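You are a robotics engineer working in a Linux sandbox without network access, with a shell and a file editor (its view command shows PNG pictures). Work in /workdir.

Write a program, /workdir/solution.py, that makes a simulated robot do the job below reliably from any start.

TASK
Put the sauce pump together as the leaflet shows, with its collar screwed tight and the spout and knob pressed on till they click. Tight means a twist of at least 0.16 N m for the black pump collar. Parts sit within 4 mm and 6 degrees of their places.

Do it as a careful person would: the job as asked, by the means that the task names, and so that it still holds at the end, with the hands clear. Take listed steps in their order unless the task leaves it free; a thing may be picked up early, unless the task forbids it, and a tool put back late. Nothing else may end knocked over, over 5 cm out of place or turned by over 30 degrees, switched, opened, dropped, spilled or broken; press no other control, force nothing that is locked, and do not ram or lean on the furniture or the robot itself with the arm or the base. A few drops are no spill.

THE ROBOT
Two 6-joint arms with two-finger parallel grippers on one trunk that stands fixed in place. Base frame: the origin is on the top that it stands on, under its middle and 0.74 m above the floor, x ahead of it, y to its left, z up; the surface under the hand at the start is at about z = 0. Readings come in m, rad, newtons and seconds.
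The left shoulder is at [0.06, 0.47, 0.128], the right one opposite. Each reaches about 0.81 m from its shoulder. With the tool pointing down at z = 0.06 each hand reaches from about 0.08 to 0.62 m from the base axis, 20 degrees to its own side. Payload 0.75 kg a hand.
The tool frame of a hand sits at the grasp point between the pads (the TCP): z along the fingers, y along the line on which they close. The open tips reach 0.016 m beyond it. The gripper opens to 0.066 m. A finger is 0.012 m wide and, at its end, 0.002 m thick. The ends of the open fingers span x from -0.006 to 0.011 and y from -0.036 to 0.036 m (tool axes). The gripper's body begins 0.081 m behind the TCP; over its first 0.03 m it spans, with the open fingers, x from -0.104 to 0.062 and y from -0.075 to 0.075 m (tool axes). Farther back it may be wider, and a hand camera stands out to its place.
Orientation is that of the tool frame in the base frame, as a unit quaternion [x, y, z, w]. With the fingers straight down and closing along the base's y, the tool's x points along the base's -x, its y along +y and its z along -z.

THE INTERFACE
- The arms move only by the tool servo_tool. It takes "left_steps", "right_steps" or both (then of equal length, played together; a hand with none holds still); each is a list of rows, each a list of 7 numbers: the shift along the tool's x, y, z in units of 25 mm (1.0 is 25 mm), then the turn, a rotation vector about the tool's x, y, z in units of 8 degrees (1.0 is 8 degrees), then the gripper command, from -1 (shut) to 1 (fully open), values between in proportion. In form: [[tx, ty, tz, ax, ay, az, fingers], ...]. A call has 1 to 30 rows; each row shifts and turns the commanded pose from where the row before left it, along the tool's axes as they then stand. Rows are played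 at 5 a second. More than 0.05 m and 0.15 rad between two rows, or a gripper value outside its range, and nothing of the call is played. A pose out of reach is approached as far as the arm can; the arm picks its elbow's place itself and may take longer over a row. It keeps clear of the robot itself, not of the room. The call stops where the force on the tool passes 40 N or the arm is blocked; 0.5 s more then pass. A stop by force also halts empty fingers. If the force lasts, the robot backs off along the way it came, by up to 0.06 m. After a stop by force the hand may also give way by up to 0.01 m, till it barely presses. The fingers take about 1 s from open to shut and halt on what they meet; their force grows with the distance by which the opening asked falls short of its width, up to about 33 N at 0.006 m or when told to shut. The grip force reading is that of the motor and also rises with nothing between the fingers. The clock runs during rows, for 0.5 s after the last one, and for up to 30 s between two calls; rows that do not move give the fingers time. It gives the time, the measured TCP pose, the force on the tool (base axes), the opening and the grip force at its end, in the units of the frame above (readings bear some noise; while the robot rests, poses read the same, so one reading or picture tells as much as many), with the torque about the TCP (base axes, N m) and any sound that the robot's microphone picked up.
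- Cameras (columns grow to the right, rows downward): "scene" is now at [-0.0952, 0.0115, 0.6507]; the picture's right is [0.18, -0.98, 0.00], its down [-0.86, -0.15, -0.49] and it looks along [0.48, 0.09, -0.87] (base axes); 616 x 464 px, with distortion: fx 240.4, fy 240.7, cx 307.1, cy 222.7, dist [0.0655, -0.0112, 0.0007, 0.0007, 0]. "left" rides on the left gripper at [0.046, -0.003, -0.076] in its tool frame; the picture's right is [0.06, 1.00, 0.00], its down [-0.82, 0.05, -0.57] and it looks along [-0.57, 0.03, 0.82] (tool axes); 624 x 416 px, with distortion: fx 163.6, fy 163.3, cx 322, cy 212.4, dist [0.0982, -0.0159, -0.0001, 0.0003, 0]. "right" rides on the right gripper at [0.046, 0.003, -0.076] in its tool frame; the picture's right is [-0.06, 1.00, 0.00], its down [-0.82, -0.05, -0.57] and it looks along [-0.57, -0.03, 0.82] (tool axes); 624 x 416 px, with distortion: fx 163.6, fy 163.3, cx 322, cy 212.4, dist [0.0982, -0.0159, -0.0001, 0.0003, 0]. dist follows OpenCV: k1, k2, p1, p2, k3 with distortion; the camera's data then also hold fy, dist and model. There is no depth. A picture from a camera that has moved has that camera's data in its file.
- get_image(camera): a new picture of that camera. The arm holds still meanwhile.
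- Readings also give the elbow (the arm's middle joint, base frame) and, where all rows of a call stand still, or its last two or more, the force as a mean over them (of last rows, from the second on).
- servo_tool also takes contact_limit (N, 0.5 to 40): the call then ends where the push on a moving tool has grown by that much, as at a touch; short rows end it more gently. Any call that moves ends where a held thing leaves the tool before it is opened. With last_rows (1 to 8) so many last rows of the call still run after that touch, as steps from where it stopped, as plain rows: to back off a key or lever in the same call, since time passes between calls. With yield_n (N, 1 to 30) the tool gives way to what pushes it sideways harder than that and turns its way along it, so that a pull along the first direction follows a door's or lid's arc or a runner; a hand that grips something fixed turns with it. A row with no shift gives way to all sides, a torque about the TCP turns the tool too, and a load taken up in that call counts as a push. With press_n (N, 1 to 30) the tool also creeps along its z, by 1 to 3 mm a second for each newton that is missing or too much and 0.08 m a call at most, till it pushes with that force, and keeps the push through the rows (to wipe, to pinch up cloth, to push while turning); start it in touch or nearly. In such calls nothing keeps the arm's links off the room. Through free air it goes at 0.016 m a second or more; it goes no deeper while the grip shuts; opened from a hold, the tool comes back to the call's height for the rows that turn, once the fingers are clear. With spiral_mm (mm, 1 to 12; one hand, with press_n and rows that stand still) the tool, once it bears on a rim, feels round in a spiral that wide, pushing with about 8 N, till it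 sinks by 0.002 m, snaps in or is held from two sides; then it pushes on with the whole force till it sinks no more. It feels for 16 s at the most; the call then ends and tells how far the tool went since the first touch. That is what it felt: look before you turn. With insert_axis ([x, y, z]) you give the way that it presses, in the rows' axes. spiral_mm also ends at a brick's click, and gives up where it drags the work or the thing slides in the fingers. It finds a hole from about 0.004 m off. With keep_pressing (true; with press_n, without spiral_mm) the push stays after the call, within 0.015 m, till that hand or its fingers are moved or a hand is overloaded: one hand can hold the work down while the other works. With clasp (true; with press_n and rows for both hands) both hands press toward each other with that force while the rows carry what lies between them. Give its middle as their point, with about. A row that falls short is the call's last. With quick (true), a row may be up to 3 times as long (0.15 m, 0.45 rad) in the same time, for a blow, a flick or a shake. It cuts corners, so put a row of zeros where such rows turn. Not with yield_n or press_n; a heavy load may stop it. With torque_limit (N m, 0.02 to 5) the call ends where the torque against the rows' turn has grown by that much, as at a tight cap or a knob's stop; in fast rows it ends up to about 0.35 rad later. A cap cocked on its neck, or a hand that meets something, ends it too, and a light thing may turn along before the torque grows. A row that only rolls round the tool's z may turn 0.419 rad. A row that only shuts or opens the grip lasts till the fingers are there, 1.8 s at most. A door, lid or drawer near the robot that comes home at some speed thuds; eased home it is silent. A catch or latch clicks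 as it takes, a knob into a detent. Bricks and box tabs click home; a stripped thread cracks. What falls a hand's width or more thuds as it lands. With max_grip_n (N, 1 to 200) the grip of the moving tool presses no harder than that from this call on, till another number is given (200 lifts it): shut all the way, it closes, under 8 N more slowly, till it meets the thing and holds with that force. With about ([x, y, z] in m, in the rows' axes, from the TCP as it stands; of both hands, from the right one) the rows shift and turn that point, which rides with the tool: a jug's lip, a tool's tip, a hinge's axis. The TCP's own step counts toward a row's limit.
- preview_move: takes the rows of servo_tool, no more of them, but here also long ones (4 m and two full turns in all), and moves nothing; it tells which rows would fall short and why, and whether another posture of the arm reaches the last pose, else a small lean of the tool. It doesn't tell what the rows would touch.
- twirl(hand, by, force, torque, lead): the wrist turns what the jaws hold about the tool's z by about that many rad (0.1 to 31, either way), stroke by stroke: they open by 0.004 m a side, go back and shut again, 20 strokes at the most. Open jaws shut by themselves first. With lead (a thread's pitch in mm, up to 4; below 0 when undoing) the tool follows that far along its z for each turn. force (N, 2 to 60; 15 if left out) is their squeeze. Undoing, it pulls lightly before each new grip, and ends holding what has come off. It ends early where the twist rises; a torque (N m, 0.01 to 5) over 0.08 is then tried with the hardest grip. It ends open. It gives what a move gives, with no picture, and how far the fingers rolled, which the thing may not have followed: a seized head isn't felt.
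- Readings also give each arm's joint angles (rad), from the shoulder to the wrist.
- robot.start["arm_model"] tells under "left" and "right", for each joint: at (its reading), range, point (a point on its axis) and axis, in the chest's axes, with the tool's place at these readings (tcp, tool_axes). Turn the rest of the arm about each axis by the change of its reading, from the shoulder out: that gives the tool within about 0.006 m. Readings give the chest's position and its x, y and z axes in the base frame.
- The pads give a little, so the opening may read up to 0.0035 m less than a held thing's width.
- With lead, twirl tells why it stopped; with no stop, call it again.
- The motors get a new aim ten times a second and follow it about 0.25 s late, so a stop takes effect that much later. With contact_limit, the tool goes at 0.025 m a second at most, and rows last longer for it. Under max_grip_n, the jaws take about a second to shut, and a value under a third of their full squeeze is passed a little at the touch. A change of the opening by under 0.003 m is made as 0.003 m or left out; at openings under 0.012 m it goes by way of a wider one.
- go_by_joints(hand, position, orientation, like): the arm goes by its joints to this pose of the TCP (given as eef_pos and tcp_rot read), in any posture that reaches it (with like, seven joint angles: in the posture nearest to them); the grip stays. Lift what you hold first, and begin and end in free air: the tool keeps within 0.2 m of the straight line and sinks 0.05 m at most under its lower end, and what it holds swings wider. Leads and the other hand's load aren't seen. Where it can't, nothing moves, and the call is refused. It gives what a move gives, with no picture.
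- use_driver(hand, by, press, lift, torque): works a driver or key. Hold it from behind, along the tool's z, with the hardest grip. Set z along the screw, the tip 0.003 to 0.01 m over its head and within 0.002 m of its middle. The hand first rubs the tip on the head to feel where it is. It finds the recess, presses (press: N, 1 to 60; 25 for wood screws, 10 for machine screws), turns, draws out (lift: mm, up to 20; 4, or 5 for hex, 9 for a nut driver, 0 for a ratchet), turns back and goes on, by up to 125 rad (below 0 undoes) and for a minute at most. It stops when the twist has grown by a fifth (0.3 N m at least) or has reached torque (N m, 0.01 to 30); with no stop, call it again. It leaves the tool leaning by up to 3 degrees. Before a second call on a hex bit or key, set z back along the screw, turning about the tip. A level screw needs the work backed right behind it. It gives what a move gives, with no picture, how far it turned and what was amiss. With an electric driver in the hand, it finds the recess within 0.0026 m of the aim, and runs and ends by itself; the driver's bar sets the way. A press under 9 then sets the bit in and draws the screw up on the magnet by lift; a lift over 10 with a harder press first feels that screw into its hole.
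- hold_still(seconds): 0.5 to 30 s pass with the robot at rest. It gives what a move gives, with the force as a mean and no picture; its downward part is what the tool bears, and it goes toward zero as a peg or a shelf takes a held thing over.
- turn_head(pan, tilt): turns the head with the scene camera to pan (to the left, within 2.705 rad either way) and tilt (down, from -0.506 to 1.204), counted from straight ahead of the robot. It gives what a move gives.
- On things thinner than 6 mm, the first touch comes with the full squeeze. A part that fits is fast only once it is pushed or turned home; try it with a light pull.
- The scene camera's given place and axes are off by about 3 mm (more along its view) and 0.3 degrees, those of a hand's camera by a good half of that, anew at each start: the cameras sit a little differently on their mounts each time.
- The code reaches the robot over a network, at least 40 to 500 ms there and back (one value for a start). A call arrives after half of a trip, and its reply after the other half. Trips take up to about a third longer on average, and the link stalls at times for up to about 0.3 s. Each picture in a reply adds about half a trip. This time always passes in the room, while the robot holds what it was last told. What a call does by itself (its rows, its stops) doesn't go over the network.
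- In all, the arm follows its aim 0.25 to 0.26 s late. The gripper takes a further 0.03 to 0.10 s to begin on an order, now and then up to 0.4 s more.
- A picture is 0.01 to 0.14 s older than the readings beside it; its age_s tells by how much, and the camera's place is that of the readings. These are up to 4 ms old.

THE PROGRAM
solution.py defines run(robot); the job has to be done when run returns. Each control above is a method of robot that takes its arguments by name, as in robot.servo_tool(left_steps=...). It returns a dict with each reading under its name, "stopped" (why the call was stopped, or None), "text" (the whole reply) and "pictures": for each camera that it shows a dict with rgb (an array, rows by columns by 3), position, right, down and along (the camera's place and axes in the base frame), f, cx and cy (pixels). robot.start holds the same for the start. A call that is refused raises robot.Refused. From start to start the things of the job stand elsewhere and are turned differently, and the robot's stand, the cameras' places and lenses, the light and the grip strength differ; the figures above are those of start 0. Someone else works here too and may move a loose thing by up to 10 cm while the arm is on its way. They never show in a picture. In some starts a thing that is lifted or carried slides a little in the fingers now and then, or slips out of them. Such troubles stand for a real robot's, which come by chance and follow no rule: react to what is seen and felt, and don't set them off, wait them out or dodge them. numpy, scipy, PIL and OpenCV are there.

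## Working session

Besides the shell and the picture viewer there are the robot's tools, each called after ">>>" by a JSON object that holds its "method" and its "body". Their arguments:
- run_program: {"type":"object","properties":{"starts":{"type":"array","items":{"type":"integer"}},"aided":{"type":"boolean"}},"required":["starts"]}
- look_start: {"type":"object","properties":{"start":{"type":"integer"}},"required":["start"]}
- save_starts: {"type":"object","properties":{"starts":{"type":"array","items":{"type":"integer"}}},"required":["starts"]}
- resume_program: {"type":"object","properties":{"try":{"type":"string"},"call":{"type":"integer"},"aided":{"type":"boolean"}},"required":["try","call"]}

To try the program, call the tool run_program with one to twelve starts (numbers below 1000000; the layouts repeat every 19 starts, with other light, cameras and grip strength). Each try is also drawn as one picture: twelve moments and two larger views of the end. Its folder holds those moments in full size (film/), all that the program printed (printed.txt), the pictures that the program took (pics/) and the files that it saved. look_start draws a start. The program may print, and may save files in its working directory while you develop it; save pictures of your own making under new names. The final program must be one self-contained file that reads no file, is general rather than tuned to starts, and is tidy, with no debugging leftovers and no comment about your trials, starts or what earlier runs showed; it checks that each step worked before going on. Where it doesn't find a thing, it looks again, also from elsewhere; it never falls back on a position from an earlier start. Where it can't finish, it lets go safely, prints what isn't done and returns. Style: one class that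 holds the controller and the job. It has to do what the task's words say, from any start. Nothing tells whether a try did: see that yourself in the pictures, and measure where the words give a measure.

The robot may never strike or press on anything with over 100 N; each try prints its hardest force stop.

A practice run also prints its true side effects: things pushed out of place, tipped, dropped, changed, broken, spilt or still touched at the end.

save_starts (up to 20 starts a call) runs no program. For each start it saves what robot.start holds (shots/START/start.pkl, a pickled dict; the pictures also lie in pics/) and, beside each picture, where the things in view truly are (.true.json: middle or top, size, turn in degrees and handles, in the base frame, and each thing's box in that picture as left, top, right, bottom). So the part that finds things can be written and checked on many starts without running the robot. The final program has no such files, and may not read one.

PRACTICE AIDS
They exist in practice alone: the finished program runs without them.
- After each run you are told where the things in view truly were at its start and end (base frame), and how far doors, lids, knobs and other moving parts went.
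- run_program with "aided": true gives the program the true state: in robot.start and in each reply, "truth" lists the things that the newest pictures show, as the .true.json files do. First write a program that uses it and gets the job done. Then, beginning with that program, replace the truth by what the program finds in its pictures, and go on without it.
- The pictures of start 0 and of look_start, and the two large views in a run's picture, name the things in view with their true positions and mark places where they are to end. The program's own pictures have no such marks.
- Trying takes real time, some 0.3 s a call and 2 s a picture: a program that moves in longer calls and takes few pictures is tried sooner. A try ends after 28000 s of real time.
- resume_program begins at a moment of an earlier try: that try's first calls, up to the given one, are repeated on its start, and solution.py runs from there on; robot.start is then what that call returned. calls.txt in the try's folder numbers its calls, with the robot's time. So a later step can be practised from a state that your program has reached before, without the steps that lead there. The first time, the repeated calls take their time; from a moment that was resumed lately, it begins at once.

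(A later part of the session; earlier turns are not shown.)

```bash
cd /workdir && cat src/c_job.py src/d_filter.py
```

```text
# ------------------------------------------------------------------------------------------ job

PAD, FINGERTIP = np.array([2, 0, 10]) * MM, np.array([6, 0, 16.5]) * MM
FINGER_ROOM = 0.021


def part(mass, grip, width, tilt, base, seat, gates, lift=30, veer=np.zeros_like):
    """A part, in millimetres and degrees, but kilograms for its mass.

    It is taken at grip, where it is this wide, best with the tool at this tilt; veer gives the cost of the
    tool's heading. It is clear of its first place when raised by lift. It belongs at seat in the frame
    of base, and gates are the heights above the seat at which it enters or passes over something.
    """
    return Bag(mass=mass, grip=np.array(grip) * MM, width=width * MM, opening=width * MM + FINGER_ROOM, tilt=tilt * DEG,
               base=base, seat=frame(np.array(seat) * MM), gates=np.array(gates) * MM, lift=lift * MM, veer=veer)


def crosswise(heading):
    """Taken crosswise, a long part does not swing, and the camera sees past it."""
    return np.cos(heading) ** 2 + 0.5 * min(np.cos(heading), 0) ** 2


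def lengthwise(heading):
    """The fingers must shut beside the spout's tube, or they turn it."""
    return 3 * np.tan(heading) ** 4


PARTS = {
    "body": part(0.1, (BARREL_X, 0, 95), 29.6, 15, "well", (0, 0, 12), (85, 16), veer=crosswise),
    "lid": part(0.1, (BARREL_X, 0, 19.5), 43, 15, "body", (0, 0, 76), (39, 30, 7), veer=crosswise),
    "plunger": part(0.03, (0, 0, 122), 11, 25, "body", (BARREL_X, 0, 14), (100,), lift=45),
    "collar": part(0.02, (0, 0, 12), 40, 20, "body", (BARREL_X, 0, 108), (50, 33, 6)),
    "spout": part(0.03, (0, 0, 15), 18, 20, "body", (RISER_X, 0, 102), (11,), veer=lengthwise),
    "knob": part(0.02, (0, 0, 21), 39, 25, "plunger", (0, 0, 133), (11,)),
}
# The parts that snap on, and how high their tops are.
SNAPPING = {"spout": 0.030, "knob": 0.028}
STEPS = ("survey", "body", "lid", "plunger", "collar", "tightening", "spout", "knob")
THINGS = ("well", "holder", "leaflet", *PARTS)
SOUGHT = ("well", "holder", "knob", "collar", "lid", "body", "leaflet", "plunger", "spout")
STOWED = {"plunger": frame((-0.030, 0, 0.006)), "spout": frame((0.020, 0, 0.034), turn(1, -DEG))}
EYES = {camera: camera + " eye" for camera in (*SIDE, "scene")}
PAST_EYES = [f"past eye {count}" for count in range(6)]
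# What a part may fall onto, and how high that is.
LEDGES = {"holder": 0.034, "well": 0.095}

# What is unknown of an arm: its stand, its joints' offsets, their flex under load, and the rest (wobble).
ARM_ERRORS = np.r_[spread(3.5, 0.4), np.array([1.2, 1.2, 1.5, 2.8, 2.8, 2.5]) * DEG,
                   0, 0.005, 0.01, 0.03, 0.03, 0, spread(0.5, 0.15)]
SLIDE = spread((3, 0.5, 4), (3, 8, 6))
SWINGS = np.array([0, 17, -17, 34, -34, 51, -51]) * DEG
NUDGE = spread((8, 8, 0), (0, 0, 6))
PLAY = {"well": spread((0.7, 0.7, 0), (0, 0, 0.4)), "body": spread((0.7, 0.7, 0.2), 0.4)}
TUMBLE = spread(8, 12)
MISFIT = spread((2, 2, 4), (3, 3, 9))
STANDOFF, HOVER = 0.055, 0.02
HEADINGS, TILTS = np.arange(0, 360, 15) * DEG, np.arange(0, 61, 7.5) * DEG
AWKWARD = 1.0
THREAD_LENGTH, THREAD_LEAD, STROKE_STEP = 0.008, 0.0025 / (2 * np.pi), 3 * DEG
TIGHT = 0.4
WORKTOP = (0.15, 0.0, 0.56)
# Where a hand looks round from (x, y to its own side, z, heading and tilt in degrees).
LOOKOUTS = [(0.2, 0.25, 0.3, -20, 0), (0.28, 0.16, 0.29, -100, 15), (0.3, 0.1, 0.28, -50, -5)]
GAZES = [(0.0, 1.02), (0.0, 0.75), (1.2, 1.1), (-1.2, 1.1), (2.6, 1.1), (-2.6, 1.1)]
# How well a thing must match a picture: to be missed, to be learnt from, to be found, and to be sought no more.
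AMISS, SURE, FOUND, CERTAIN = 0.44, 0.5, 0.54, 0.7
ATTEMPTS = 7


class Trouble(Exception):
    """A step did not go as it should."""


class PumpFitter:
    """Estimates where things are, plans and plays the arms' moves, and does the job."""

    def __init__(self, robot):
        self.robot = robot
        self.random = np.random.default_rng(0)
        self.readings, self.joints, self.wishes, self.aims, self.astray = {}, {}, {}, {}, set(SIDE)
        self.grips = dict.fromkeys(SIDE, FULL_OPENING)
        self.ways = {hand: np.zeros(6) for hand in SIDE}
        self.trims = {hand: np.zeros(6) for hand in SIDE}
        self.slots, size = {}, 0
        for name in (*SIDE, *EYES.values(), *THINGS, *PAST_EYES):
            self.slots[name] = slice(size, size + (24 if name in SIDE else 6))
            size = self.slots[name].stop
        self.state, self.cov = np.zeros(size), np.zeros((size, size))
        self.parents, self.anchors = {}, dict.fromkeys(THINGS, frame(-UP))
        self.merits = {name: float(name in STOWED) for name in SOUGHT}
        self.traces, self.step, self.done, self.clicked = {}, None, set(), set()
        for name, anchor in STOWED.items():
            self.put(name, "holder", anchor, spread(0.7, (0.6, 0.6, 2)))
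        self.note(robot.start)
        for camera in EYES:
            view = picture(camera, robot.start["pictures"][camera])
            if camera in SIDE:
                self.cov[self.slots[camera], self.slots[camera]] = np.diag(ARM_ERRORS ** 2)
                self.put(view.eye, camera, inverse(self.read_pose(camera)) @ view.read, spread((1.3, 1.3, 2.5), 0.2))
                # The open fingers in its picture tell how the camera sits on the hand.
                self.accept(self.fitted(view, [camera], self.cov))
            else:
                self.put(view.eye, None, view.read, spread((2.5, 2.5, 4), 0.3))

    # ----------------------------------------------------------------------------------- filter

    def read_pose(self, hand):
        return frame(self.readings[hand + "_eef_pos"], Rotation.from_quat(self.readings[hand + "_tcp_rot"]).as_matrix())

    def note(self, reply):
        """Takes in the readings of a reply."""
        self.readings.update(reply)
        self.listen(reply)
        for hand in SIDE:
            self.follow(hand, self.read_pose(hand))
        for hand in SIDE:
            name = self.held(hand)
            if name and self.readings[hand + "_gripper_width"] < 0.6 * PARTS[name].width:
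                self.lose(name)
                self.lose_aim(hand)
                raise Trouble(f"the {name} has slipped out of the fingers")
        return reply

    def listen(self, reply):
        if self.step in SNAPPING and any(sound in str(reply.get("heard")) for sound in ("snap", "click")):
            self.clicked.add(self.step)
        return reply

    def follow(self, hand, pose):
        """Sets a hand's joints from its pose as read; what was learnt of its wobble fades as it moves."""
        joints = np.delete(self.readings[hand + "_joint angles"], 2)
        for _ in range(3):
            tool, points, axes = chain(hand, joints)
            rates = adjoint(inverse(tool)) @ np.r_[np.cross(points, axes).T, axes.T]
            joints = joints + np.linalg.solve(rates.T @ rates + 1e-6 * np.eye(6), rates.T @ untwist(inverse(tool) @ pose))
        keep = np.exp(-2 * np.linalg.norm(joints - self.joints.get(hand, joints)))
        wobble = slice(self.slots[hand].stop - 6, self.slots[hand].stop)
        self.state[wobble] *= keep
        self.cov[wobble] *= keep
        self.cov[:, wobble] *= keep
        self.cov[wobble, wobble] += np.diag((1 - keep ** 2) * ARM_ERRORS[-6:] ** 2)
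        self.joints[hand] = joints

    def held(self, hand):
        return next((name for name in PARTS if self.parents.get(name) == hand), None)

    def load(self, hand):
        return PARTS[self.held(hand)].mass if self.held(hand) else 0.0

    def known(self):
        return [name for name in THINGS if self.root(name) in self.parents]

    def root(self, name):
        """The outermost thing that a thing sits in or on, or the thing itself."""
        return self.root(self.parents[name]) if self.parents.get(name) in THINGS else name

    def family(self, root):
        """A thing and all that sits in or on it."""
        return [root] + [name for child in THINGS if self.parents.get(child) == root for name in self.family(child)]

    def true_tool(self, hand, joints, state=None):
        """Where the tool truly is at these joint readings, and how that follows from the arm's errors."""
        stand, offsets, flex, wobble = (self.state if state is None else state)[self.slots[hand]].reshape(4, 6)
        torques = weight_torques(hand, joints, self.load(hand))
        tool, points, axes = chain(hand, joints + offsets + flex * torques)
        shoulder = frame(SHOULDER[hand])
        tool = shoulder @ twist(stand) @ inverse(shoulder) @ tool @ twist(wobble)
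        columns = np.r_[np.cross(points, axes).T, axes.T]
        return tool, np.c_[adjoint(shoulder), columns, columns * torques, adjoint(tool)]

    def joints_for(self, hand, tool, slack=0.0):
        """The joint readings at which the tool truly has this pose, or None where it is out of reach."""
        stand, offsets, flex, wobble = self.state[self.slots[hand]].reshape(4, 6)
        shoulder = frame(SHOULDER[hand])
        joints = solve(hand, shoulder @ inverse(shoulder @ twist(stand)) @ tool @ inverse(twist(wobble)), slack)
        return None if joints is None else joints - offsets - flex * weight_torques(hand, joints, self.load(hand))

    def located(self, name, state=None):
        """The pose of a hand, camera or thing, and how its small motions follow from the state's."""
        state = self.state if state is None else state
        if name is None:
            return np.eye(4), np.zeros((6, len(state)))
        pose, rates = self.located(self.parents.get(name), state)
        if name in SIDE:
            pose, rates[:, self.slots[name]] = self.true_tool(name, self.joints[name], state)
        else:
            pose = pose @ self.anchors[name] @ twist(state[self.slots[name]])
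            rates[:, self.slots[name]] = adjoint(pose)
        return pose, rates

    def pose(self, name, within=None):
        return inverse(self.located(within)[0]) @ self.located(name)[0]

    def put(self, name, parent, anchor, doubt):
        """Starts a fresh estimate of a thing, in its parent's frame (None is the table)."""
        slot = self.slots[name]
        self.parents[name], self.anchors[name] = parent, anchor
        self.state[slot] = self.cov[slot] = self.cov[:, slot] = 0
        self.cov[slot, slot] = np.diag(doubt ** 2)

    def snapshot(self):
        return self.parents.copy(), self.anchors.copy(), self.state.copy(), self.cov.copy()

    def restore(self, snapshot):
        self.parents, self.anchors, self.state, self.cov = (item.copy() for item in snapshot)

    def attach(self, name, parent):
        """From now on the thing moves with this parent."""
        (pose, rates), (base, base_rates) = self.located(name), self.located(parent)
        change = np.eye(len(self.state))
        change[self.slots[name]] = adjoint(inverse(pose)) @ (rates - base_rates)
        self.cov = change @ self.cov @ change.T
        self.parents[name], self.anchors[name] = parent, inverse(base) @ pose
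        self.state[self.slots[name]] = 0

    def doubt(self, name):
        """Has a thing sought anew, beginning round its last place."""
        self.traces[name], self.merits[name] = self.pose(name), 0.0

    def lose(self, name):
        self.doubt(name)
        self.done.discard(name)
        del self.parents[name]

    def loosened(self, name, doubt=None):
        """The covariance if a thing may have moved: about the pads if it is held, else about its foot."""
        pose, parent = self.pose(name), self.parents[name]
        if doubt is None:
            doubt = SLIDE if parent in SIDE else MISFIT if parent else NUDGE
        pivot = self.pose(parent) @ frame(PAD) if parent in SIDE else frame(pose[:3, 3])
        effect = adjoint(inverse(pose) @ pivot) * doubt
        cov = self.cov.copy()
        cov[self.slots[name], self.slots[name]] += effect @ effect.T
        return cov
```

```bash
cd /workdir && cat src/e_vision.py
```

```text
    # ----------------------------------------------------------------------------------- vision

    def shoot(self, camera):
        view = picture(camera, self.listen(self.robot.get_image(camera=camera))["pictures"][camera])
        if camera in SIDE:
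            self.follow(camera, view.read @ inverse(self.anchors[view.eye]))
            view.mask = finger_mask(view, self.pose(view.eye, camera), self.readings[camera + "_gripper_width"])
        else:
            self.anchors[view.eye] = view.read
        view.balls = np.vstack([self.balls(hand, self.joints[hand]) for hand in SIDE if hand != camera])
        return view

    def balls(self, hand, joints, opening=None):
        opening = self.readings[hand + "_gripper_width"] if opening is None else opening
        return np.vstack([hand_balls(self.true_tool(hand, joints)[0], opening), arm_balls(hand, joints)])

    def in_sight(self, view, points, state=None, but=()):
        """Whether each point (base frame) shows in the picture, with nothing known in front of it."""
        camera = self.located(view.eye, state)[0]
        eye, local = camera[:3, 3], mapped(inverse(camera), points)
        seen = (local[:, 2] > 0.015) & (np.hypot(local[:, 0], local[:, 1]) < 1.9 * local[:, 2])
        seen &= sample(view.mask, pixels(view, local), cv2.INTER_NEAREST, 1) == 0
        for name in (*self.known(), None):
            if name not in but and seen.any():
                back = inverse(self.located(name, state)[0])
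                seen[seen] = ~blocked(SHAPES[name or "stand"], mapped(back, points[seen]), mapped(back, eye))
        rays, centres = points[seen] - eye, view.balls[:, :3] - eye
        lengths = np.linalg.norm(rays, axis=1)[:, None]
        along = (rays / lengths @ centres.T).clip(0, lengths)
        aside = (centres ** 2).sum(1) - 2 * along * (rays / lengths @ centres.T) + along ** 2
        seen[seen] = (aside > view.balls[:, 3] ** 2).all(1)
        return seen

    def marks(self, view, names, state):
        """The points on these things' edges that should show in the picture."""
        eye, count, parts = self.located(view.eye, state)[0][:3, 3], 10, []
        for index, name in enumerate(names):
            pose = self.located(name, state)[0]
            points, steps = edge_points(SHAPES[name], mapped(inverse(pose), eye), count)
            parts.append((points, steps, np.full(len(points), index), mapped(pose, points)))
        points, steps, owners, world = map(np.concatenate, zip(*parts))
        seen = self.in_sight(view, world, state)
        return Bag(names=names, points=points[seen], steps=steps[seen], owners=owners[seen],
                   edges=np.flatnonzero(seen) // count)

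    def projected(self, view, marks, state):
        """Where the marks show, their normals and weights, and how they move with their things' poses."""
        camera, camera_rates = self.located(view.eye, state)
        located = [self.located(name, state) for name in marks.names]
        poses = np.array([inverse(camera) @ pose for pose, _ in located])
        axes = poses[marks.owners, :3, :3]
        local = np.einsum("nij,nj->ni", axes, marks.points) + poses[marks.owners, :3, 3]
        places = pixels(view, local)
        slopes = np.stack([pixels(view, local + 1e-5 * axes[..., k]) - places for k in range(3)], -1) / 1e-5
        along = np.einsum("nij,nj->ni", slopes, marks.steps)
        lengths = np.linalg.norm(along, axis=1) + 1e-9
        return Bag(places=places, normals=along[:, ::-1] * [1, -1] / lengths[:, None], weights=np.minimum(lengths / 4, 1),
                   slopes=np.concatenate([slopes, np.cross(marks.points[:, None], slopes)], -1),
                   scales=view.focal[0] / np.linalg.norm(local, axis=1),
                   rates=np.array([adjoint(inverse(pose)) @ (rates - camera_rates) for pose, rates in located]))

    def guesses(self, view, marks, cov):
        """Changes of the state, as likely as cov says, that lay the marks on edges of the picture."""
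        shown = self.projected(view, marks, self.state)
        values, vectors = np.linalg.eigh(cov)
        root = vectors * np.sqrt(values.clip(0))
        moves = np.einsum("nij,njk->nik", shown.slopes, (shown.rates @ root)[marks.owners])
        basis = np.linalg.eigh(np.einsum("n,nij,nik->jk", shown.weights, moves, moves, optimize=True))[1][:, :-8:-1]
        moves = (moves @ basis).astype(np.float32)
        squares = (moves ** 2).sum(1)
        reach = np.sqrt(shown.weights @ squares ** 2 / (shown.weights @ squares + 1e-9)) + 1e-3
        if reach.max() < 1.3:
            return []
        crowd = self.random.normal(0, 1.3, (2500, len(reach))) * (reach > 0.5)
        pull = 0.004 * np.sqrt(shown.weights.sum())
        for blur in (4, 2.5, 2.5, 1.5, 1.5, 1, 1):
            if blur > 1.5 * reach.max():
                continue
            places = shown.places.astype(np.float32) + np.tensordot(crowd.astype(np.float32), moves, (1, 2))
            scores = edge_match(view, blur, places, shown.normals) @ shown.weights - pull * (crowd ** 2).sum(1)
            best = distinct(crowd * reach, scores, 1.3 * blur, 30)
            leaders, crowd = crowd[best], np.repeat(crowd[best], 30, axis=0)
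            crowd += self.random.normal(size=crowd.shape) * np.minimum(0.5 * blur / reach, 0.4) * (reach > 0.5)
            crowd[::30] = leaders
        return list(leaders[:5] @ (root @ basis).T)

    def refined(self, view, names, cov, step, wide=2.0):
        """Fits the things to the picture's edges from a guessed step of the state (an iterated Kalman update)."""
        marks = self.marks(view, names, self.state + step)
        count, edges = len(names), np.unique(marks.edges, return_inverse=True)[1]
        member = np.eye(count)[marks.owners]
        same_edge = np.eye(edges.max(initial=0) + 1)[edges]
        gain, shares, surety = np.zeros((6 * count, 6 * count)), np.zeros(count), np.zeros(count)
        pulls = np.zeros(6 * count)
        rates = np.zeros((6 * count, len(step)))
        for width in (wide, 0.65 * wide, 0.8, 0.8) if len(edges) else ():
            shown = self.projected(view, marks, self.state + step)
            rates = shown.rates.reshape(6 * count, -1)
            slopes = np.einsum("nk,ni,nij->nkj", member, shown.normals, shown.slopes).reshape(len(edges), -1)
            peaks = edge_peaks(view, shown.places, shown.normals, 2.5 * width + 1)
            prior, start = rates @ cov @ rates.T, slopes @ (rates @ step)
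            bias = 0.25 ** 2 + (shown.scales * np.array([SHAPES[name].blur for name in names])[marks.owners]) ** 2
            offsets = np.zeros(len(edges))
            for _ in range(4):
                found, sure = nearest_edges(peaks, offsets, width)
                weights = shown.weights * sure / (0.7 * width) ** 2
                # The points of one edge share an error of the model, so they count as less than their sum.
                shared = same_edge.T @ (slopes * weights[:, None])
                total = same_edge.T @ weights + same_edge.sum(0) / (same_edge.T @ bias)
                weighted = weights[:, None] * (slopes - same_edge @ (shared / total[:, None]))
                information = weighted.T @ slopes
                solved = np.linalg.solve(np.eye(6 * count) + information @ prior,
                                         np.c_[weighted.T @ (found + start), information])
                pulls, gain = solved[:, 0], solved[:, 1:]
                offsets = slopes @ (prior @ pulls) - start
            step = cov @ (rates.T @ pulls)
            shares, surety = member.T @ shown.weights, member.T @ (shown.weights * sure)
        strain = pulls @ rates @ step
        return Bag(step=step, cov=cov, rates=rates, gain=gain, score=(surety - 0.35 * shares).sum() - 0.15 * strain,
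                   shares=dict(zip(names, shares)), sure=dict(zip(names, surety / (shares + 1e-9))))

    def fitted(self, view, names, cov):
        marks = self.marks(view, names, self.state)
        steps = [np.zeros_like(self.state)] + (self.guesses(view, marks, cov) if len(marks.points) > 8 else [])
        return max((self.refined(view, names, cov, step) for step in steps), key=lambda fit: fit.score)

    def accept(self, fit):
        spill = fit.cov @ fit.rates.T
        cov = fit.cov - spill @ fit.gain @ spill.T
        self.state, self.cov = self.state + fit.step, (cov + cov.T) / 2

    def hue(self, view, name, state, unseen=0):
        """How well the picture's colours suit a thing: from -1 to 1, or unseen where they do not show."""
        pose, camera, votes = self.located(name, state)[0], self.located(view.eye, state)[0], [[], []]
        for colour, sign, points, inner in SHAPES[name].spots:
            points = mapped(pose, points)
            seen = self.in_sight(view, points, state, [name] * int(inner))
            if seen.mean() > 0.3:
                places = pixels(view, mapped(inverse(camera), points[seen]))
                votes[sign < 0].append(sign * sample(colour_map(view, colour), places).mean())
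        return min(np.mean(votes[0] or unseen), min(votes[1], default=1) + 0.5)

    def judged(self, view, fit):
        """Adds to a fit, for each thing that shows enough of itself, how surely it is there (0 to 1)."""
        fit.verdicts = {name: sure + 0.3 * min(self.hue(view, name, self.state + fit.step), 0) * SHAPES[name].vivid
                        for name, sure in fit.sure.items() if fit.shares[name] > 6}
        return fit

    def support(self, fit, name):
        """How well a fit bears out where a thing is, with all that it carries (nan: it does not show)."""
        family = [kin for kin in self.family(name) if kin in fit.verdicts]
        return np.average([fit.verdicts[kin] for kin in family], weights=[fit.shares[kin] for kin in family]) if family else np.nan

    def refitted(self, view, fit, name):
        """The fit, or a clearly better one in which this thing has moved. A held part may have swung between the pads."""
        start = anchor = self.anchors[name]
        for swing in SWINGS if self.parents[name] == self.parents[view.eye] in SIDE else [0]:
            if not swing or self.support(fit, name) < CERTAIN + 0.04:
                self.anchors[name] = frame(PAD, turn(1, swing)) @ frame(-PAD) @ start
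                other = self.judged(view, self.fitted(view, self.known(), self.loosened(name)))
                if (other.score > fit.score + 2 + 0.04 * sum(other.shares[kin] for kin in self.family(name))
                        and not self.support(other, name) < self.support(fit, name) + 0.03):
                    fit, anchor = other, self.anchors[name]
        self.anchors[name] = anchor
        return fit

    def look(self, camera, *watched):
        """Takes a picture and learns from it; watched things are also sought a little way off."""
        view = self.shoot(camera)
        names, view.verdicts = self.known(), {}
        if not names:
            return view
        fit = self.judged(view, self.fitted(view, names, self.cov))
        for name in watched:
            # What has been fitted stays put, and what should be hidden must not be drawn onto other edges.
            if name in names and name not in self.done and (self.parents[name] == camera or self.support(fit, name) >= 0):
                fit = self.refitted(view, fit, name)
        view.verdicts, view.shares = fit.verdicts, fit.shares
        trusted = [name for name in names if view.verdicts.get(name, 0) > SURE]
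        for name in trusted:
            self.merits[name] = max(self.merits[name], view.verdicts[name])
        if trusted:
            self.accept(self.refined(view, trusted, fit.cov, fit.step))
        return view

    def sightings(self, view, root, rest, near):
        """Poses on the table at which a thing, resting in this way, would best explain the picture."""
        camera = self.pose(view.eye)
        eye, back = camera[:3, 3], inverse(camera).astype(np.float32)
        family = [(SHAPES[name], rest @ self.pose(name, root)) for name in self.family(root)]
        skin = np.vstack([mapped(pose, model.skin) for model, pose in family])
        foot, top, size = skin[:, 2].min(), skin[:, 2].max(), np.abs(skin[:, :2]).max()
        blur = 1.5 if size < 0.15 else 2.5
        pace = 2.3 * blur * (eye[2] + 0.03) / view.focal[0]
        spots = np.mgrid[-0.4:0.8:pace, -0.7:0.7:pace, :1].reshape(3, -1).T
        spots = spots[np.linalg.norm(spots[:, :2] - near[:2], axis=1) < near[2]]
        spots = spots[np.any([self.in_sight(view, spots + z * UP, but=self.family(root)) for z in (foot + 0.01, top)], axis=0)]
        spots = spots[self.gap(spots + (foot + 0.02) * UP, self.family(root)) > 0.008]
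        if not len(spots):
            return []
        bearings = np.arctan2(*(spots - eye).T[1::-1])
        distance = np.median(np.linalg.norm((spots - eye)[:, :2], axis=1))
        period = 2 * np.pi if len(family) > 1 or lean_of(rest) > 0.1 else SHAPES[root].period
        rows = []
        for aspect in np.arange(0, period + 1e-3, min(pace / size, 15 * DEG)):
            local_eye = turn(2, -aspect) @ [-distance, 0, eye[2]]
            cos, sin = (wave(bearings + aspect).astype(np.float32)[:, None] for wave in (np.cos, np.sin))

            def shown(points):
                x, y, z = points.T.astype(np.float32)
                world = np.stack([cos * x - sin * y, sin * x + cos * y, z + 0 * cos], -1)
                return pixels(view, mapped(back, world + spots[:, None].astype(np.float32)))

            def facing(points):
                return ~np.any([blocked(model, mapped(inverse(pose), points), mapped(inverse(pose), local_eye))
                                for model, pose in family], axis=0)

            edges = [(mapped(pose, points), steps @ pose[:3, :3].T) for model, pose in family
                     for points, steps in [edge_points(model, mapped(inverse(pose), local_eye), 8)]]
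            points, steps = map(np.vstack, zip(*edges))
            lengths = np.cumsum(np.linalg.norm(steps, axis=1) * facing(points))
            chosen = np.searchsorted(lengths, (np.arange(48) + 0.5) / 48 * lengths[-1])
            places = shown(points[chosen])
            along = shown(points[chosen] + steps[chosen]) - places
            normals = along[..., ::-1] * [1, -1] / (np.linalg.norm(along, axis=-1, keepdims=True) + 1e-6)
            scores = edge_match(view, blur, places, normals).mean(1) * blur / 1.5
            for colour, sign, points, inner in SHAPES[root].spots:
                points = mapped(rest, points)
                points = points[inner | facing(points)]
                votes = sign * sample(colour_map(view, colour), shown(points)).mean(1) if len(points) else -sign
                scores += 0.06 * (1 + SHAPES[root].vivid) * (votes - 1)
            best = np.argsort(-scores)[:40]
            rows.append(np.c_[scores[best], spots[best, :2], bearings[best] + aspect])
        rows = np.vstack(rows)
        keys = np.c_[rows[:, 1:3] / pace, 4 * np.cos(rows[:, 3]) * (period > 0), 4 * np.sin(rows[:, 3]) * (period > 0)]
        return [(None, frame((x, y, 0), turn(2, yaw)) @ rest) for _, x, y, yaw in rows[distinct(keys, rows[:, 0], 1.6, 20)]]

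    def candidates(self, view, name, places, doubt=None):
        """Fits a thing to the picture from each of these places (parent, anchor), and gives its merit there."""
        saved, family, model, rows = self.snapshot(), self.family(name), SHAPES[name], []
        for parent, anchor in places:
            for wide in (2.0 + 2 * (name == "leaflet"), 1.5):
                self.put(name, parent, anchor, spread(0, 0))
                fit = self.refined(view, family, self.loosened(name, None if parent else doubt), 0 * self.state, wide)
                anchor = anchor @ twist(fit.step[self.slots[name]])
            sure = sum(fit.sure[kin] * fit.shares[kin] for kin in family) / (sum(fit.shares.values()) + 2)
            hue = self.hue(view, name, self.state + fit.step, -model.vivid) if model.spots else 1
            if parent or self.gap(mapped(anchor, model.skin), family).min() > -0.006:
                rows.append(Bag(merit=sure + 0.15 * (1 + model.vivid) * (hue - 1), parent=parent, anchor=anchor))
        self.restore(saved)
        return sorted(rows, key=lambda row: -row.merit)

    def find(self, view, name, near, rest=np.eye(4)):
        """Seeks a thing on the table within a circle (x, y, radius). If it is not found, all stays as it was."""
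        for found in self.candidates(view, name, self.sightings(view, name, rest, near))[:1]:
            if found.merit > max(FOUND, self.merits[name]):
                self.merits[name] = found.merit
                self.put(name, None, found.anchor, spread(0, 0))
                self.accept(self.refined(view, self.family(name), self.loosened(name), 0 * self.state))

    def leads(self, view, name, near):
        """The likeliest places of a lost part: lying any way up on the table or on a ledge, or in a place made for it."""
        groups = []
        for rest in SHAPES[name].rests:
            groups.append(self.sightings(view, name, rest, near))
            for ledge, height in LEDGES.items():
                if ledge in self.known() and np.linalg.norm((self.pose(ledge) - self.traces[name])[:2, 3]) < 0.2:
                    groups.append(self.sightings(view, name, shifted(rest, height * UP),
                                                 (*self.pose(ledge)[:2, 3], SHAPES[ledge].radius))[:6])
        groups += [[(seat.base, seat.anchor)] for seat in self.seats(name) if seat.base in self.known()]
        groups += [[("holder", STOWED[name])]] if name in STOWED and "holder" in self.known() else []
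        return [lead for group in groups for lead in self.candidates(view, name, group, TUMBLE)[:3] if lead.merit > 0.25]

    def weighed(self, views, name, lead):
        """Fits a part to several pictures, beginning at a lead, and gives how well they all bear it out."""
        self.put(name, lead.parent, lead.anchor, spread(0, 0))
        self.cov = self.loosened(name, None if lead.parent else TUMBLE)
        self.accept(self.refined(lead.view, [name], self.cov, 0 * self.state))
        for view in views[::-1]:
            if view is not lead.view:
                self.accept(self.fitted(view, [name], self.cov))
        fits = [self.judged(view, self.refined(view, [name], 0 * self.cov, 0 * self.state, 1.0)) for view in views]
        skin = mapped(self.pose(name), SHAPES[name].skin)
        afloat = 0 if lead.parent else abs(np.minimum(self.gap(skin, [name]), skin[:, 2]).min())
        return (sum(fit.verdicts.get(name, 0) * fit.shares[name] for fit in fits) / (sum(fit.shares[name] for fit in fits) + 6)
                - 20 * max(afloat - 0.004, 0))

    def gap(self, points, but=()):
        """How far each point lies from the things (all but these) and from the robot's stand."""
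        return np.min([clearance(SHAPES[name or "stand"], mapped(inverse(self.pose(name)), points))
                       for name in (*self.known(), None) if name is None or name not in but], axis=0)
```

```bash
cd /workdir && cat src/f_motion.py src/g_plan.py
```

```text
    # ----------------------------------------------------------------------------------- motion

    def play(self, hand, aims):
        """Sends the motors' aim through these poses, five a second."""
        rows = []
        for aim in aims:
            step = untwist(inverse(self.aims[hand]) @ aim) / spread(25, 8)
            rows.append([*step.tolist(), float(2 * self.grips[hand] / FULL_OPENING - 1)])
            self.aims[hand] = aim
        for first in range(0, len(rows), 30):
            reply = self.note(self.robot.servo_tool(**{hand + "_steps": rows[first:first + 30]}))
            if reply["stopped"] or "out of reach" in reply["text"]:
                self.lose_aim(hand)
            if reply["stopped"]:
                break
        return reply

    def aim_for(self, hand, joints, force=None):
        """The aim that holds the joints at these angles against sag and friction, pressing down with a force (N).
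        The friction turns round wherever a joint's way does."""
        wish = joints + self.trims[hand]
        if force is None:
            self.ways[hand] = np.clip(self.ways[hand] + (wish - self.wishes[hand]) / 0.0015, -1, 1)
        self.wishes[hand] = wish
        return chain(hand, wish + servo_offset(hand, joints, self.load(hand) - (force or 0) / 9.81, self.ways[hand]))[0]

    def lose_aim(self, hand):
        """After the robot has moved the aim by itself, it is known only roughly."""
        self.astray.add(hand)
        self.ways[hand][:] = self.trims[hand][:] = 0
        self.wishes[hand] = self.joints[hand]
        self.aims[hand] = self.aim_for(hand, self.joints[hand])

    def regain_aim(self, hand):
        """Sets the aim outright, where the tool hangs in free air."""
        self.lose_aim(hand)
        aim = self.aims[hand]
        self.note(self.robot.go_by_joints(hand=hand, position=aim[:3, 3].tolist(),
                                          orientation=Rotation.from_matrix(aim[:3, :3]).as_quat().tolist(),
                                          like=np.insert(self.joints[hand], 2, 0).tolist()))
        self.astray.discard(hand)

    def glide(self, hand, path, speed, free=True):
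        """Moves through joint angles, aiming ahead by the sag and friction. In free air, what is missed trims the aim."""
        path = np.array(path)
        tools = [chain(hand, joints)[0] for joints in path]
        steps = np.array([untwist(inverse(a) @ b) for a, b in zip(tools, tools[1:])])
        turning = min(0.45, 4.5 * speed)
        times = np.r_[0, np.cumsum(np.max([np.linalg.norm(steps[:, :3], axis=1) / speed,
                                           np.linalg.norm(steps[:, 3:], axis=1) / turning,
                                           np.abs(np.diff(path, axis=0)).max(1) / 0.6], axis=0))]
        shares = np.linspace(0, 1, int(5 * times[-1]) + 3)
        shares = (shares - np.sin(2 * np.pi * shares) / (4 * np.pi)) * times[-1]
        path = np.array([np.interp(shares, times, column) for column in path.T]).T
        aims = [self.aim_for(hand, joints) for joints in path[1:]]
        reply = self.play(hand, aims + aims[-1:])
        if free and (reply["stopped"] or np.linalg.norm((tools[-1] - self.read_pose(hand))[:3, 3]) > 0.018):
            self.lose_aim(hand)
            raise Trouble(f"the {hand} arm was held up on its way")
        if free:
            self.trims[hand] += np.clip(path[-1] - self.joints[hand], -0.02, 0.02)
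        return reply

    def straight(self, hand, start, end):
        """Joint angles along a straight move of the tool, or None where it leaves the arm's reach."""
        step = untwist(inverse(start) @ end)
        count = int(max(np.linalg.norm(step[:3]) / 0.01, np.linalg.norm(step[3:]) / 0.08)) + 2
        path = [self.joints_for(hand, start @ twist(step * share), 0.04) for share in np.linspace(0, 1, count)]
        if any(joints is None for joints in path) or np.abs(np.diff(path, axis=0)).max() > 0.5:
            return None
        return path

    def slide(self, hand, tool, speed=0.04, start=None):
        """Moves the tool straight to a pose; through free air, unless it goes on from an earlier goal (start)."""
        path = self.straight(hand, self.pose(hand) if start is None else start, tool)
        if path is None:
            raise Trouble(f"a pose is out of the {hand} arm's reach")
        return self.glide(hand, path, speed, start is None)

    def steer(self, hand, tool):
        """Trims the aim by a share of what the tool lies off this pose."""
        joints = self.joints_for(hand, tool, 0.1)
        if joints is not None:
            self.trims[hand] += 0.45 * np.clip(joints - self.joints[hand], -0.01, 0.01)

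    def stir(self, hand, tool, part, radius, wiggle):
        """Moves a part that bears on a rim round in a level spiral, turning it to and fro, till it drops in."""
        top = self.pose(hand)[2, 3]
        for half in range(6):
            angles = (half + np.linspace(0, 1, 13)) * np.pi
            moves = [frame(radius * angle / (6 * np.pi) * turn(2, angle)[:, 0], turn(2, wiggle * np.sin(2.5 * angle)))
                     for angle in angles]
            tools = [frame(part[:3, 3]) @ move @ frame(-part[:3, 3]) @ tool for move in moves]
            self.trace(hand, tools, 0.007)
            if top - self.pose(hand)[2, 3] > 0.0018:
                break
        self.trace(hand, [tools[-1], tool], 0.007)

    def trace(self, hand, tools, speed, free=False):
        """Moves through poses that lie close together."""
        path = [self.joints_for(hand, tool, 0.06) for tool in tools]
        if any(joints is None for joints in path):
            raise Trouble(f"a pose is out of the {hand} arm's reach")
        return self.glide(hand, path, speed, free)

    def bear(self, hand, force, tool=None):
        """Presses straight down with this force (N), at a pose or where the tool stands."""
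        aim = self.aim_for(hand, self.joints[hand] if tool is None else self.joints_for(hand, tool, 0.1), force)
        return self.play(hand, [between(self.aims[hand], aim, share) for share in (0.25, 0.5, 0.75, 1, 1, 1)])

    def twist_on(self, hand):
        """The twist (N m) against a clockwise turn about the vertical, from the wrist's last motor."""
        axis = self.read_pose(hand)[:3, 2]
        return np.dot(self.readings[hand + "_torque"], axis) / axis[2]

    def room(self, hand, path, opening=None, carried=None, but=()):
        """The least gap between an arm, with what it carries (name, pose in the tool), and the rest, along a path."""
        rows = []
        for joints in path:
            balls = self.balls(hand, joints, opening)
            if carried:
                skin = mapped(self.true_tool(hand, joints)[0] @ carried[1], SHAPES[carried[0]].skin)
                balls = np.vstack([balls, np.c_[skin, np.zeros(len(skin))]])
            rows.append(balls)
        balls = np.vstack(rows)
        gaps = self.gap(balls[:, :3], (*but, carried and carried[0]))
        if None not in but:
            gaps = np.minimum(gaps, balls[:, 2])
        return (gaps - balls[:, 3]).reshape(len(rows), -1).min(1)

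    def travel(self, hand, tool):
        """Goes to a pose by a way that keeps clear of everything."""
        if hand in self.astray:
            self.regain_aim(hand)
        name, start, goal = self.held(hand), self.joints[hand], self.joints_for(hand, tool, 0.04)
        if goal is None:
            raise Trouble(f"a pose is out of the {hand} arm's reach")
        carried = name and (name, self.pose(name, hand))
        opening = max(self.grips[hand], self.readings[hand + "_gripper_width"])
        ends = self.room(hand, [start, goal], opening, carried)

        def raised(pose, by, back):
            return self.straight(hand, pose, shifted(pose, by * UP - back * pose[:3, 2])) if by + back else []

        def ways():
            lifts = [(0, 0), (0.04, 0), (0, 0.04), (0.09, 0), (0.05, 0.05), (0.16, 0), (0.1, 0.08)]
            outs, ins = ([(sum(lift), path) for lift in lifts for path in [raised(pose, *lift)] if path is not None]
                         for pose in (self.pose(hand), tool))
            pairs = sorted(((a + b, out, into[::-1]) for a, out in outs for b, into in ins), key=lambda pair: pair[0])
            for _, out, into in pairs:
                yield [start, *out, *into, goal]
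            for _ in range(150):
                _, out, into = pairs[self.random.integers(len(pairs))]
                via = (start + goal) / 2 + self.random.normal([0, -0.25, 0, 0, -0.1, 0], [0.4, 0.3, 0.3, 0.3, 0.3, 0.6])
                yield [start, *out, np.clip(via, LOWEST, HIGHEST), *into, goal]

        best = (np.inf, None)
        for count, way in enumerate(ways()):
            path = [start] + [joints for a, b in zip(way, way[1:])
                              for joints in np.linspace(a, b, int(np.abs(b - a).max() / 0.05) + 2)[1:]]
            tools = np.array([self.true_tool(hand, joints)[0] for joints in path])
            wanted = np.min([gap - 0.001 + 0.15 * np.linalg.norm((tools - end)[:, :3, 3], axis=1)
                             for gap, end in zip(ends, tools[[0, -1]])], axis=0).clip(None, 0.03)
            shortfall = ((wanted - self.room(hand, path, opening, carried)) / (wanted.clip(0) + 0.004)).max()
            if name:
                # A part that is carried aslant may swing in the fingers.
                leans = [lean_of(tool @ carried[1]) for tool in tools]
                shortfall = max(shortfall, min(0.8, (max(leans) - max(leans[0], leans[-1]) - 10 * DEG) / (25 * DEG)))
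            best = min(best, (shortfall, path), key=lambda pair: pair[0])
            if best[0] < min(0.05 + 0.01 * count, 0.5):
                break
        if best[0] > 0.85:
            raise Trouble(f"no clear way was found for the {hand} arm")
        self.glide(hand, best[1], 0.1 if name else 0.14)

    def squeeze(self, hand, opening):
        """Sets the fingers, and gives the opening that they come to."""
        self.grips[hand] = opening
        self.play(hand, [self.aims[hand]] * 7)
        return self.readings[hand + "_gripper_width"]

    def park(self, hand):
        """Takes a hand out of the way of the other, and out of the scene camera's view."""
        rest = frame((0.26, 0.5 * SIDE[hand], 0.33), pointing(0, 0))
        if np.linalg.norm(self.pose(hand)[:3, 3] - rest[:3, 3]) > 0.05:
            self.travel(hand, rest)

    # --------------------------------------------------------------------------------- planning

    @staticmethod
    def grasp(name, heading, tilt):
        """The tool's pose in a part's frame."""
        return frame(PARTS[name].grip, pointing(heading, tilt)) @ frame(-PAD)

    def reach_cost(self, hand, tool, lift):
        """How awkward it is to work at a pose, to rise from it and to back away from it (inf: impossible)."""
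        costs = []
        for pose in (tool, shifted(tool, lift * UP), tool @ frame(-STANDOFF * UP)):
            joints = self.joints_for(hand, pose)
            if joints is None:
                return np.inf
            near_limits = (1 - np.minimum(joints - LOWEST, HIGHEST - joints) / [0.3, 0.3, 0.4, 0.5, 0.3, 0.3]).clip(0)
            costs.append((near_limits ** 2).sum() + joints ** 2 @ [0, 0, 0, 0.2, 0, 0.02])
        return max(costs)

    def crowding_cost(self, hand, tool, lift, name, pose, own):
        """How near the arm comes to other things when it works on a part at this pose (inf: it would touch)."""
        opening, carried = PARTS[name].opening, (name, inverse(tool) @ pose)
        path = [self.joints_for(hand, shifted(tool, by * UP)) for by in (0, lift / 2, lift)]
        path += [self.joints_for(hand, tool @ frame(-by * UP)) for by in (STANDOFF / 2, STANDOFF)]
        if any(joints is None for joints in path) or self.room(hand, path, opening, but=[name]).min() < -0.001:
            return np.inf
        gap = min(self.room(hand, path, opening, but=[name, *own, None]).min(),
                  self.room(hand, path[2:3], opening, carried, but=[*own, None])[0] + 0.01)
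        return 2 * max(0, 1 - gap / 0.03) ** 2

    @staticmethod
    def fits_hand(name, grasp):
        """Whether the fingers can shut in this grasp with nothing but their pads meeting the part."""
        balls = np.vstack([hand_balls(grasp, opening) for opening in (PARTS[name].opening, PARTS[name].width + 0.004)])
        return np.all(clearance(SHAPES[name], balls[:, :3]) > balls[:, 3] - 0.0005)

    def placing(self, name, hand, grasp, goals):
        """The best of the goals for a part in this grasp. A round part may be spun at will."""
        anchors = [(goal, goal.anchor @ frame(axes=turn(2, spin))) for goal in goals
                   for spin in ([0] if SHAPES[name].period else HEADINGS)]
        bases = {goal.base: self.pose(goal.base) for goal in goals}
        options = [(self.reach_cost(hand, bases[goal.base] @ anchor @ grasp, goal.gates[0] + HOVER) + goal.cost, goal, anchor)
                   for goal, anchor in anchors]
        best = Bag(cost=np.inf)
        for cost, goal, anchor in sorted(options, key=lambda option: option[0]):
            if cost < best.cost:
                pose = bases[goal.base] @ anchor
                cost += self.crowding_cost(hand, pose @ grasp, goal.gates[0] + HOVER, name, pose,
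                                           self.family("well") if goal.base else [])
            if cost < best.cost:
                best = Bag(**{**vars(goal), "cost": cost, "anchor": anchor, "hand": hand})
        return best

    def plan(self, name, goals, start=None):
        """The best hand and grasp to take a part to one of the goals; or, if it is held, the best goal."""
        spec, parent = PARTS[name], self.parents[name] if start is None else None
        if parent in SIDE:
            return self.placing(name, parent, self.pose(parent, name), goals)
        start = self.pose(name) if start is None else start
        lift, own = spec.gates[0] + HOVER if parent == spec.base else spec.lift, self.family(self.root(parent)) if parent else []
        options = [(self.reach_cost(hand, start @ grasp, lift) + spec.veer(heading)
                    + 3 * (tilt - spec.tilt) ** 2, hand, heading, tilt, grasp)
                   for heading in HEADINGS for tilt in TILTS for grasp in [self.grasp(name, heading, tilt)]
                   if self.fits_hand(name, grasp) for hand in SIDE]
        best, placings = Bag(cost=np.inf), {}
        for cost, hand, heading, tilt, grasp in sorted(options, key=lambda option: option[0]):
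            key = (hand, tilt, heading * SHAPES[name].period)
            if cost < best.cost and key not in placings:
                placings[key] = self.placing(name, hand, grasp, goals).cost
            cost += placings.get(key, 0)
            if cost < best.cost:
                cost += self.crowding_cost(hand, start @ grasp, lift, name, start, own)
            if cost < best.cost:
                best = Bag(cost=cost, hand=hand, grasp=grasp, lift=lift, tilt=tilt, heading=heading)
        return best

    def touch(self, name):
        """The hand that can best press on a part's top with its fingertips, and its pose in the part's frame."""
        pose = self.pose(name)
        options = [(self.reach_cost(hand, pose @ touch, HOVER) + 3 * (tilt - 15 * DEG) ** 2
                    + 0.1 * np.linalg.norm(untwist(inverse(self.pose(hand)) @ pose @ touch)), hand, touch)
                   for heading in HEADINGS for tilt in TILTS[1:6] for hand in SIDE
                   for touch in [frame(SNAPPING[name] * UP, pointing(heading, tilt)) @ frame(-FINGERTIP)]]
        for cost, hand, touch in sorted(options, key=lambda option: option[0]):
            if cost + self.crowding_cost(hand, pose @ touch, HOVER, name, pose, self.family("well")) < np.inf:
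                return hand, touch
        raise Trouble(f"neither hand can press on the {name}")

    def vantage(self, place, views):
        """A hand and a pose from which its camera sees a place from above, and otherwise than in these views."""
        eyes = np.array([self.pose(view.eye)[:3, 3] - place for view in views])
        eyes /= np.linalg.norm(eyes, axis=1)[:, None]
        options = []
        for hand, heading, tilt, distance in product(SIDE, HEADINGS, (-0.4, -0.2, 0), (0.17, 0.24, 0.33)):
            ray = pointing(heading, tilt) @ turn(1, -42 * DEG) @ UP
            tool = frame(place - distance * ray, pointing(heading, tilt)) @ frame(-self.anchors[EYES[hand]][:3, 3])
            options.append((self.reach_cost(hand, tool, 0) + 6 * distance + 2 * max((eyes @ -ray).max(), 0.7), hand, tool))
        for cost, hand, tool in sorted(options, key=lambda option: option[0]):
            line = np.linspace(place, (tool @ self.anchors[EYES[hand]])[:3, 3], 40)[6:]
            if cost < np.inf and self.gap(line).min() > 0 and self.room(hand, [self.joints_for(hand, tool)])[0] > 0.025:
                return hand, tool
        raise Trouble("neither hand can look there")

    def stroke(self):
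        """The hand and the run of grasps that turn the collar clockwise best."""
        pose, best = self.pose("collar"), (-np.inf, None, None)
        for hand in SIDE:
            for tilt in np.arange(0, 31, 6) * DEG:
                run = []
                for heading in np.arange(540, 0, -15) * DEG:
                    tool = pose @ self.grasp("collar", heading, tilt)
                    cost = self.reach_cost(hand, tool, 0) + 0.5 * tilt
                    if cost < np.inf:
                        cost += self.crowding_cost(hand, tool, 0, "collar", pose, self.family("well"))
                    joints = self.joints_for(hand, tool)
                    if cost == np.inf or run and np.abs(joints - run[-1][2]).max() > 0.5:
                        run = []
                    if cost < np.inf:
                        run = run[-14:] + [(heading, cost, joints)]
                    for first in range(len(run) - 2):
                        merit = np.log(run[first][0] - heading) - 2 * max(cost for _, cost, _ in run[first:])
                        if merit > best[0]:
                            best = (merit, hand, [self.grasp("collar", angle, tilt)
                                                  for angle in np.arange(run[first][0], heading - DEG, -STROKE_STEP)])
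        if best[1] is None:
            raise Trouble("neither hand can turn the collar")
        return best[1:]

    def seats(self, name):
        """Where a part belongs. The well takes the body either way round."""
        spec = PARTS[name]
        return [Bag(base=spec.base, anchor=frame(axes=turn(2, yaw)) @ spec.seat, gates=spec.gates, cost=0)
                for yaw in ((0, np.pi) if name == "body" else (0,))]

    def later_cost(self, anchor):
        """How awkward the later steps will be, if the body goes into the well this way round."""
        saved = self.snapshot()
        self.put("body", "well", anchor, spread(0, 0))
        barrel = mapped(self.pose("body"), PARTS["body"].grip)
        cost = 10 * max(0, min(np.linalg.norm((barrel - place)[:2]) for place in SHOULDER.values()) - 0.48)
        for name, spec in list(PARTS.items())[1:]:
            if name in self.known():
                cost += min(self.plan(name, self.seats(name)).cost, 2 * AWKWARD)
            self.put(name, spec.base, spec.seat, spread(0, 0))
        self.restore(saved)
        return cost

    def stopovers(self, name):
        """Free places on the table where a part can be set down."""
        spots = np.mgrid[0.14:0.4:0.02, -0.3:0.31:0.02, :1].reshape(3, -1).T
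        goals = []
        for yaw in np.arange(0, SHAPES[name].period + 1e-3, np.pi / 4)[:8]:
            skin = SHAPES[name].skin @ turn(2, yaw).T
            free = spots[self.gap((spots[:, None] + skin).reshape(-1, 3), [name]).reshape(len(spots), -1).min(1) > 0.035]
            for centre in (self.pose(name)[:3, 3], (0.2, 0, 0)) if len(free) else ():
                anchor = frame(free[np.argmin(np.linalg.norm(free - centre, axis=1))], turn(2, yaw))
                goals.append(Bag(base=None, anchor=anchor, gates=[0.004], cost=0))
        return goals

    def goals(self, name):
        """The seats of a part, and also stopovers if the direct way is awkward."""
        seats = self.seats(name)
        if name == "body":
            later = [self.later_cost(seat.anchor) for seat in seats]
            for seat, cost in zip(seats, later):
                seat.cost = cost - min(later)
        stopovers = self.stopovers(name) if self.plan(name, seats).cost > AWKWARD else []
        for goal in stopovers:
            goal.cost = self.plan(name, seats, goal.anchor).cost + 0.7 * AWKWARD
        return seats + stopovers

    def chosen(self, name, goals):
        way = self.plan(name, goals)
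        if way.cost == np.inf:
            raise Trouble(f"neither hand can take the {name} to its place")
        return way
```

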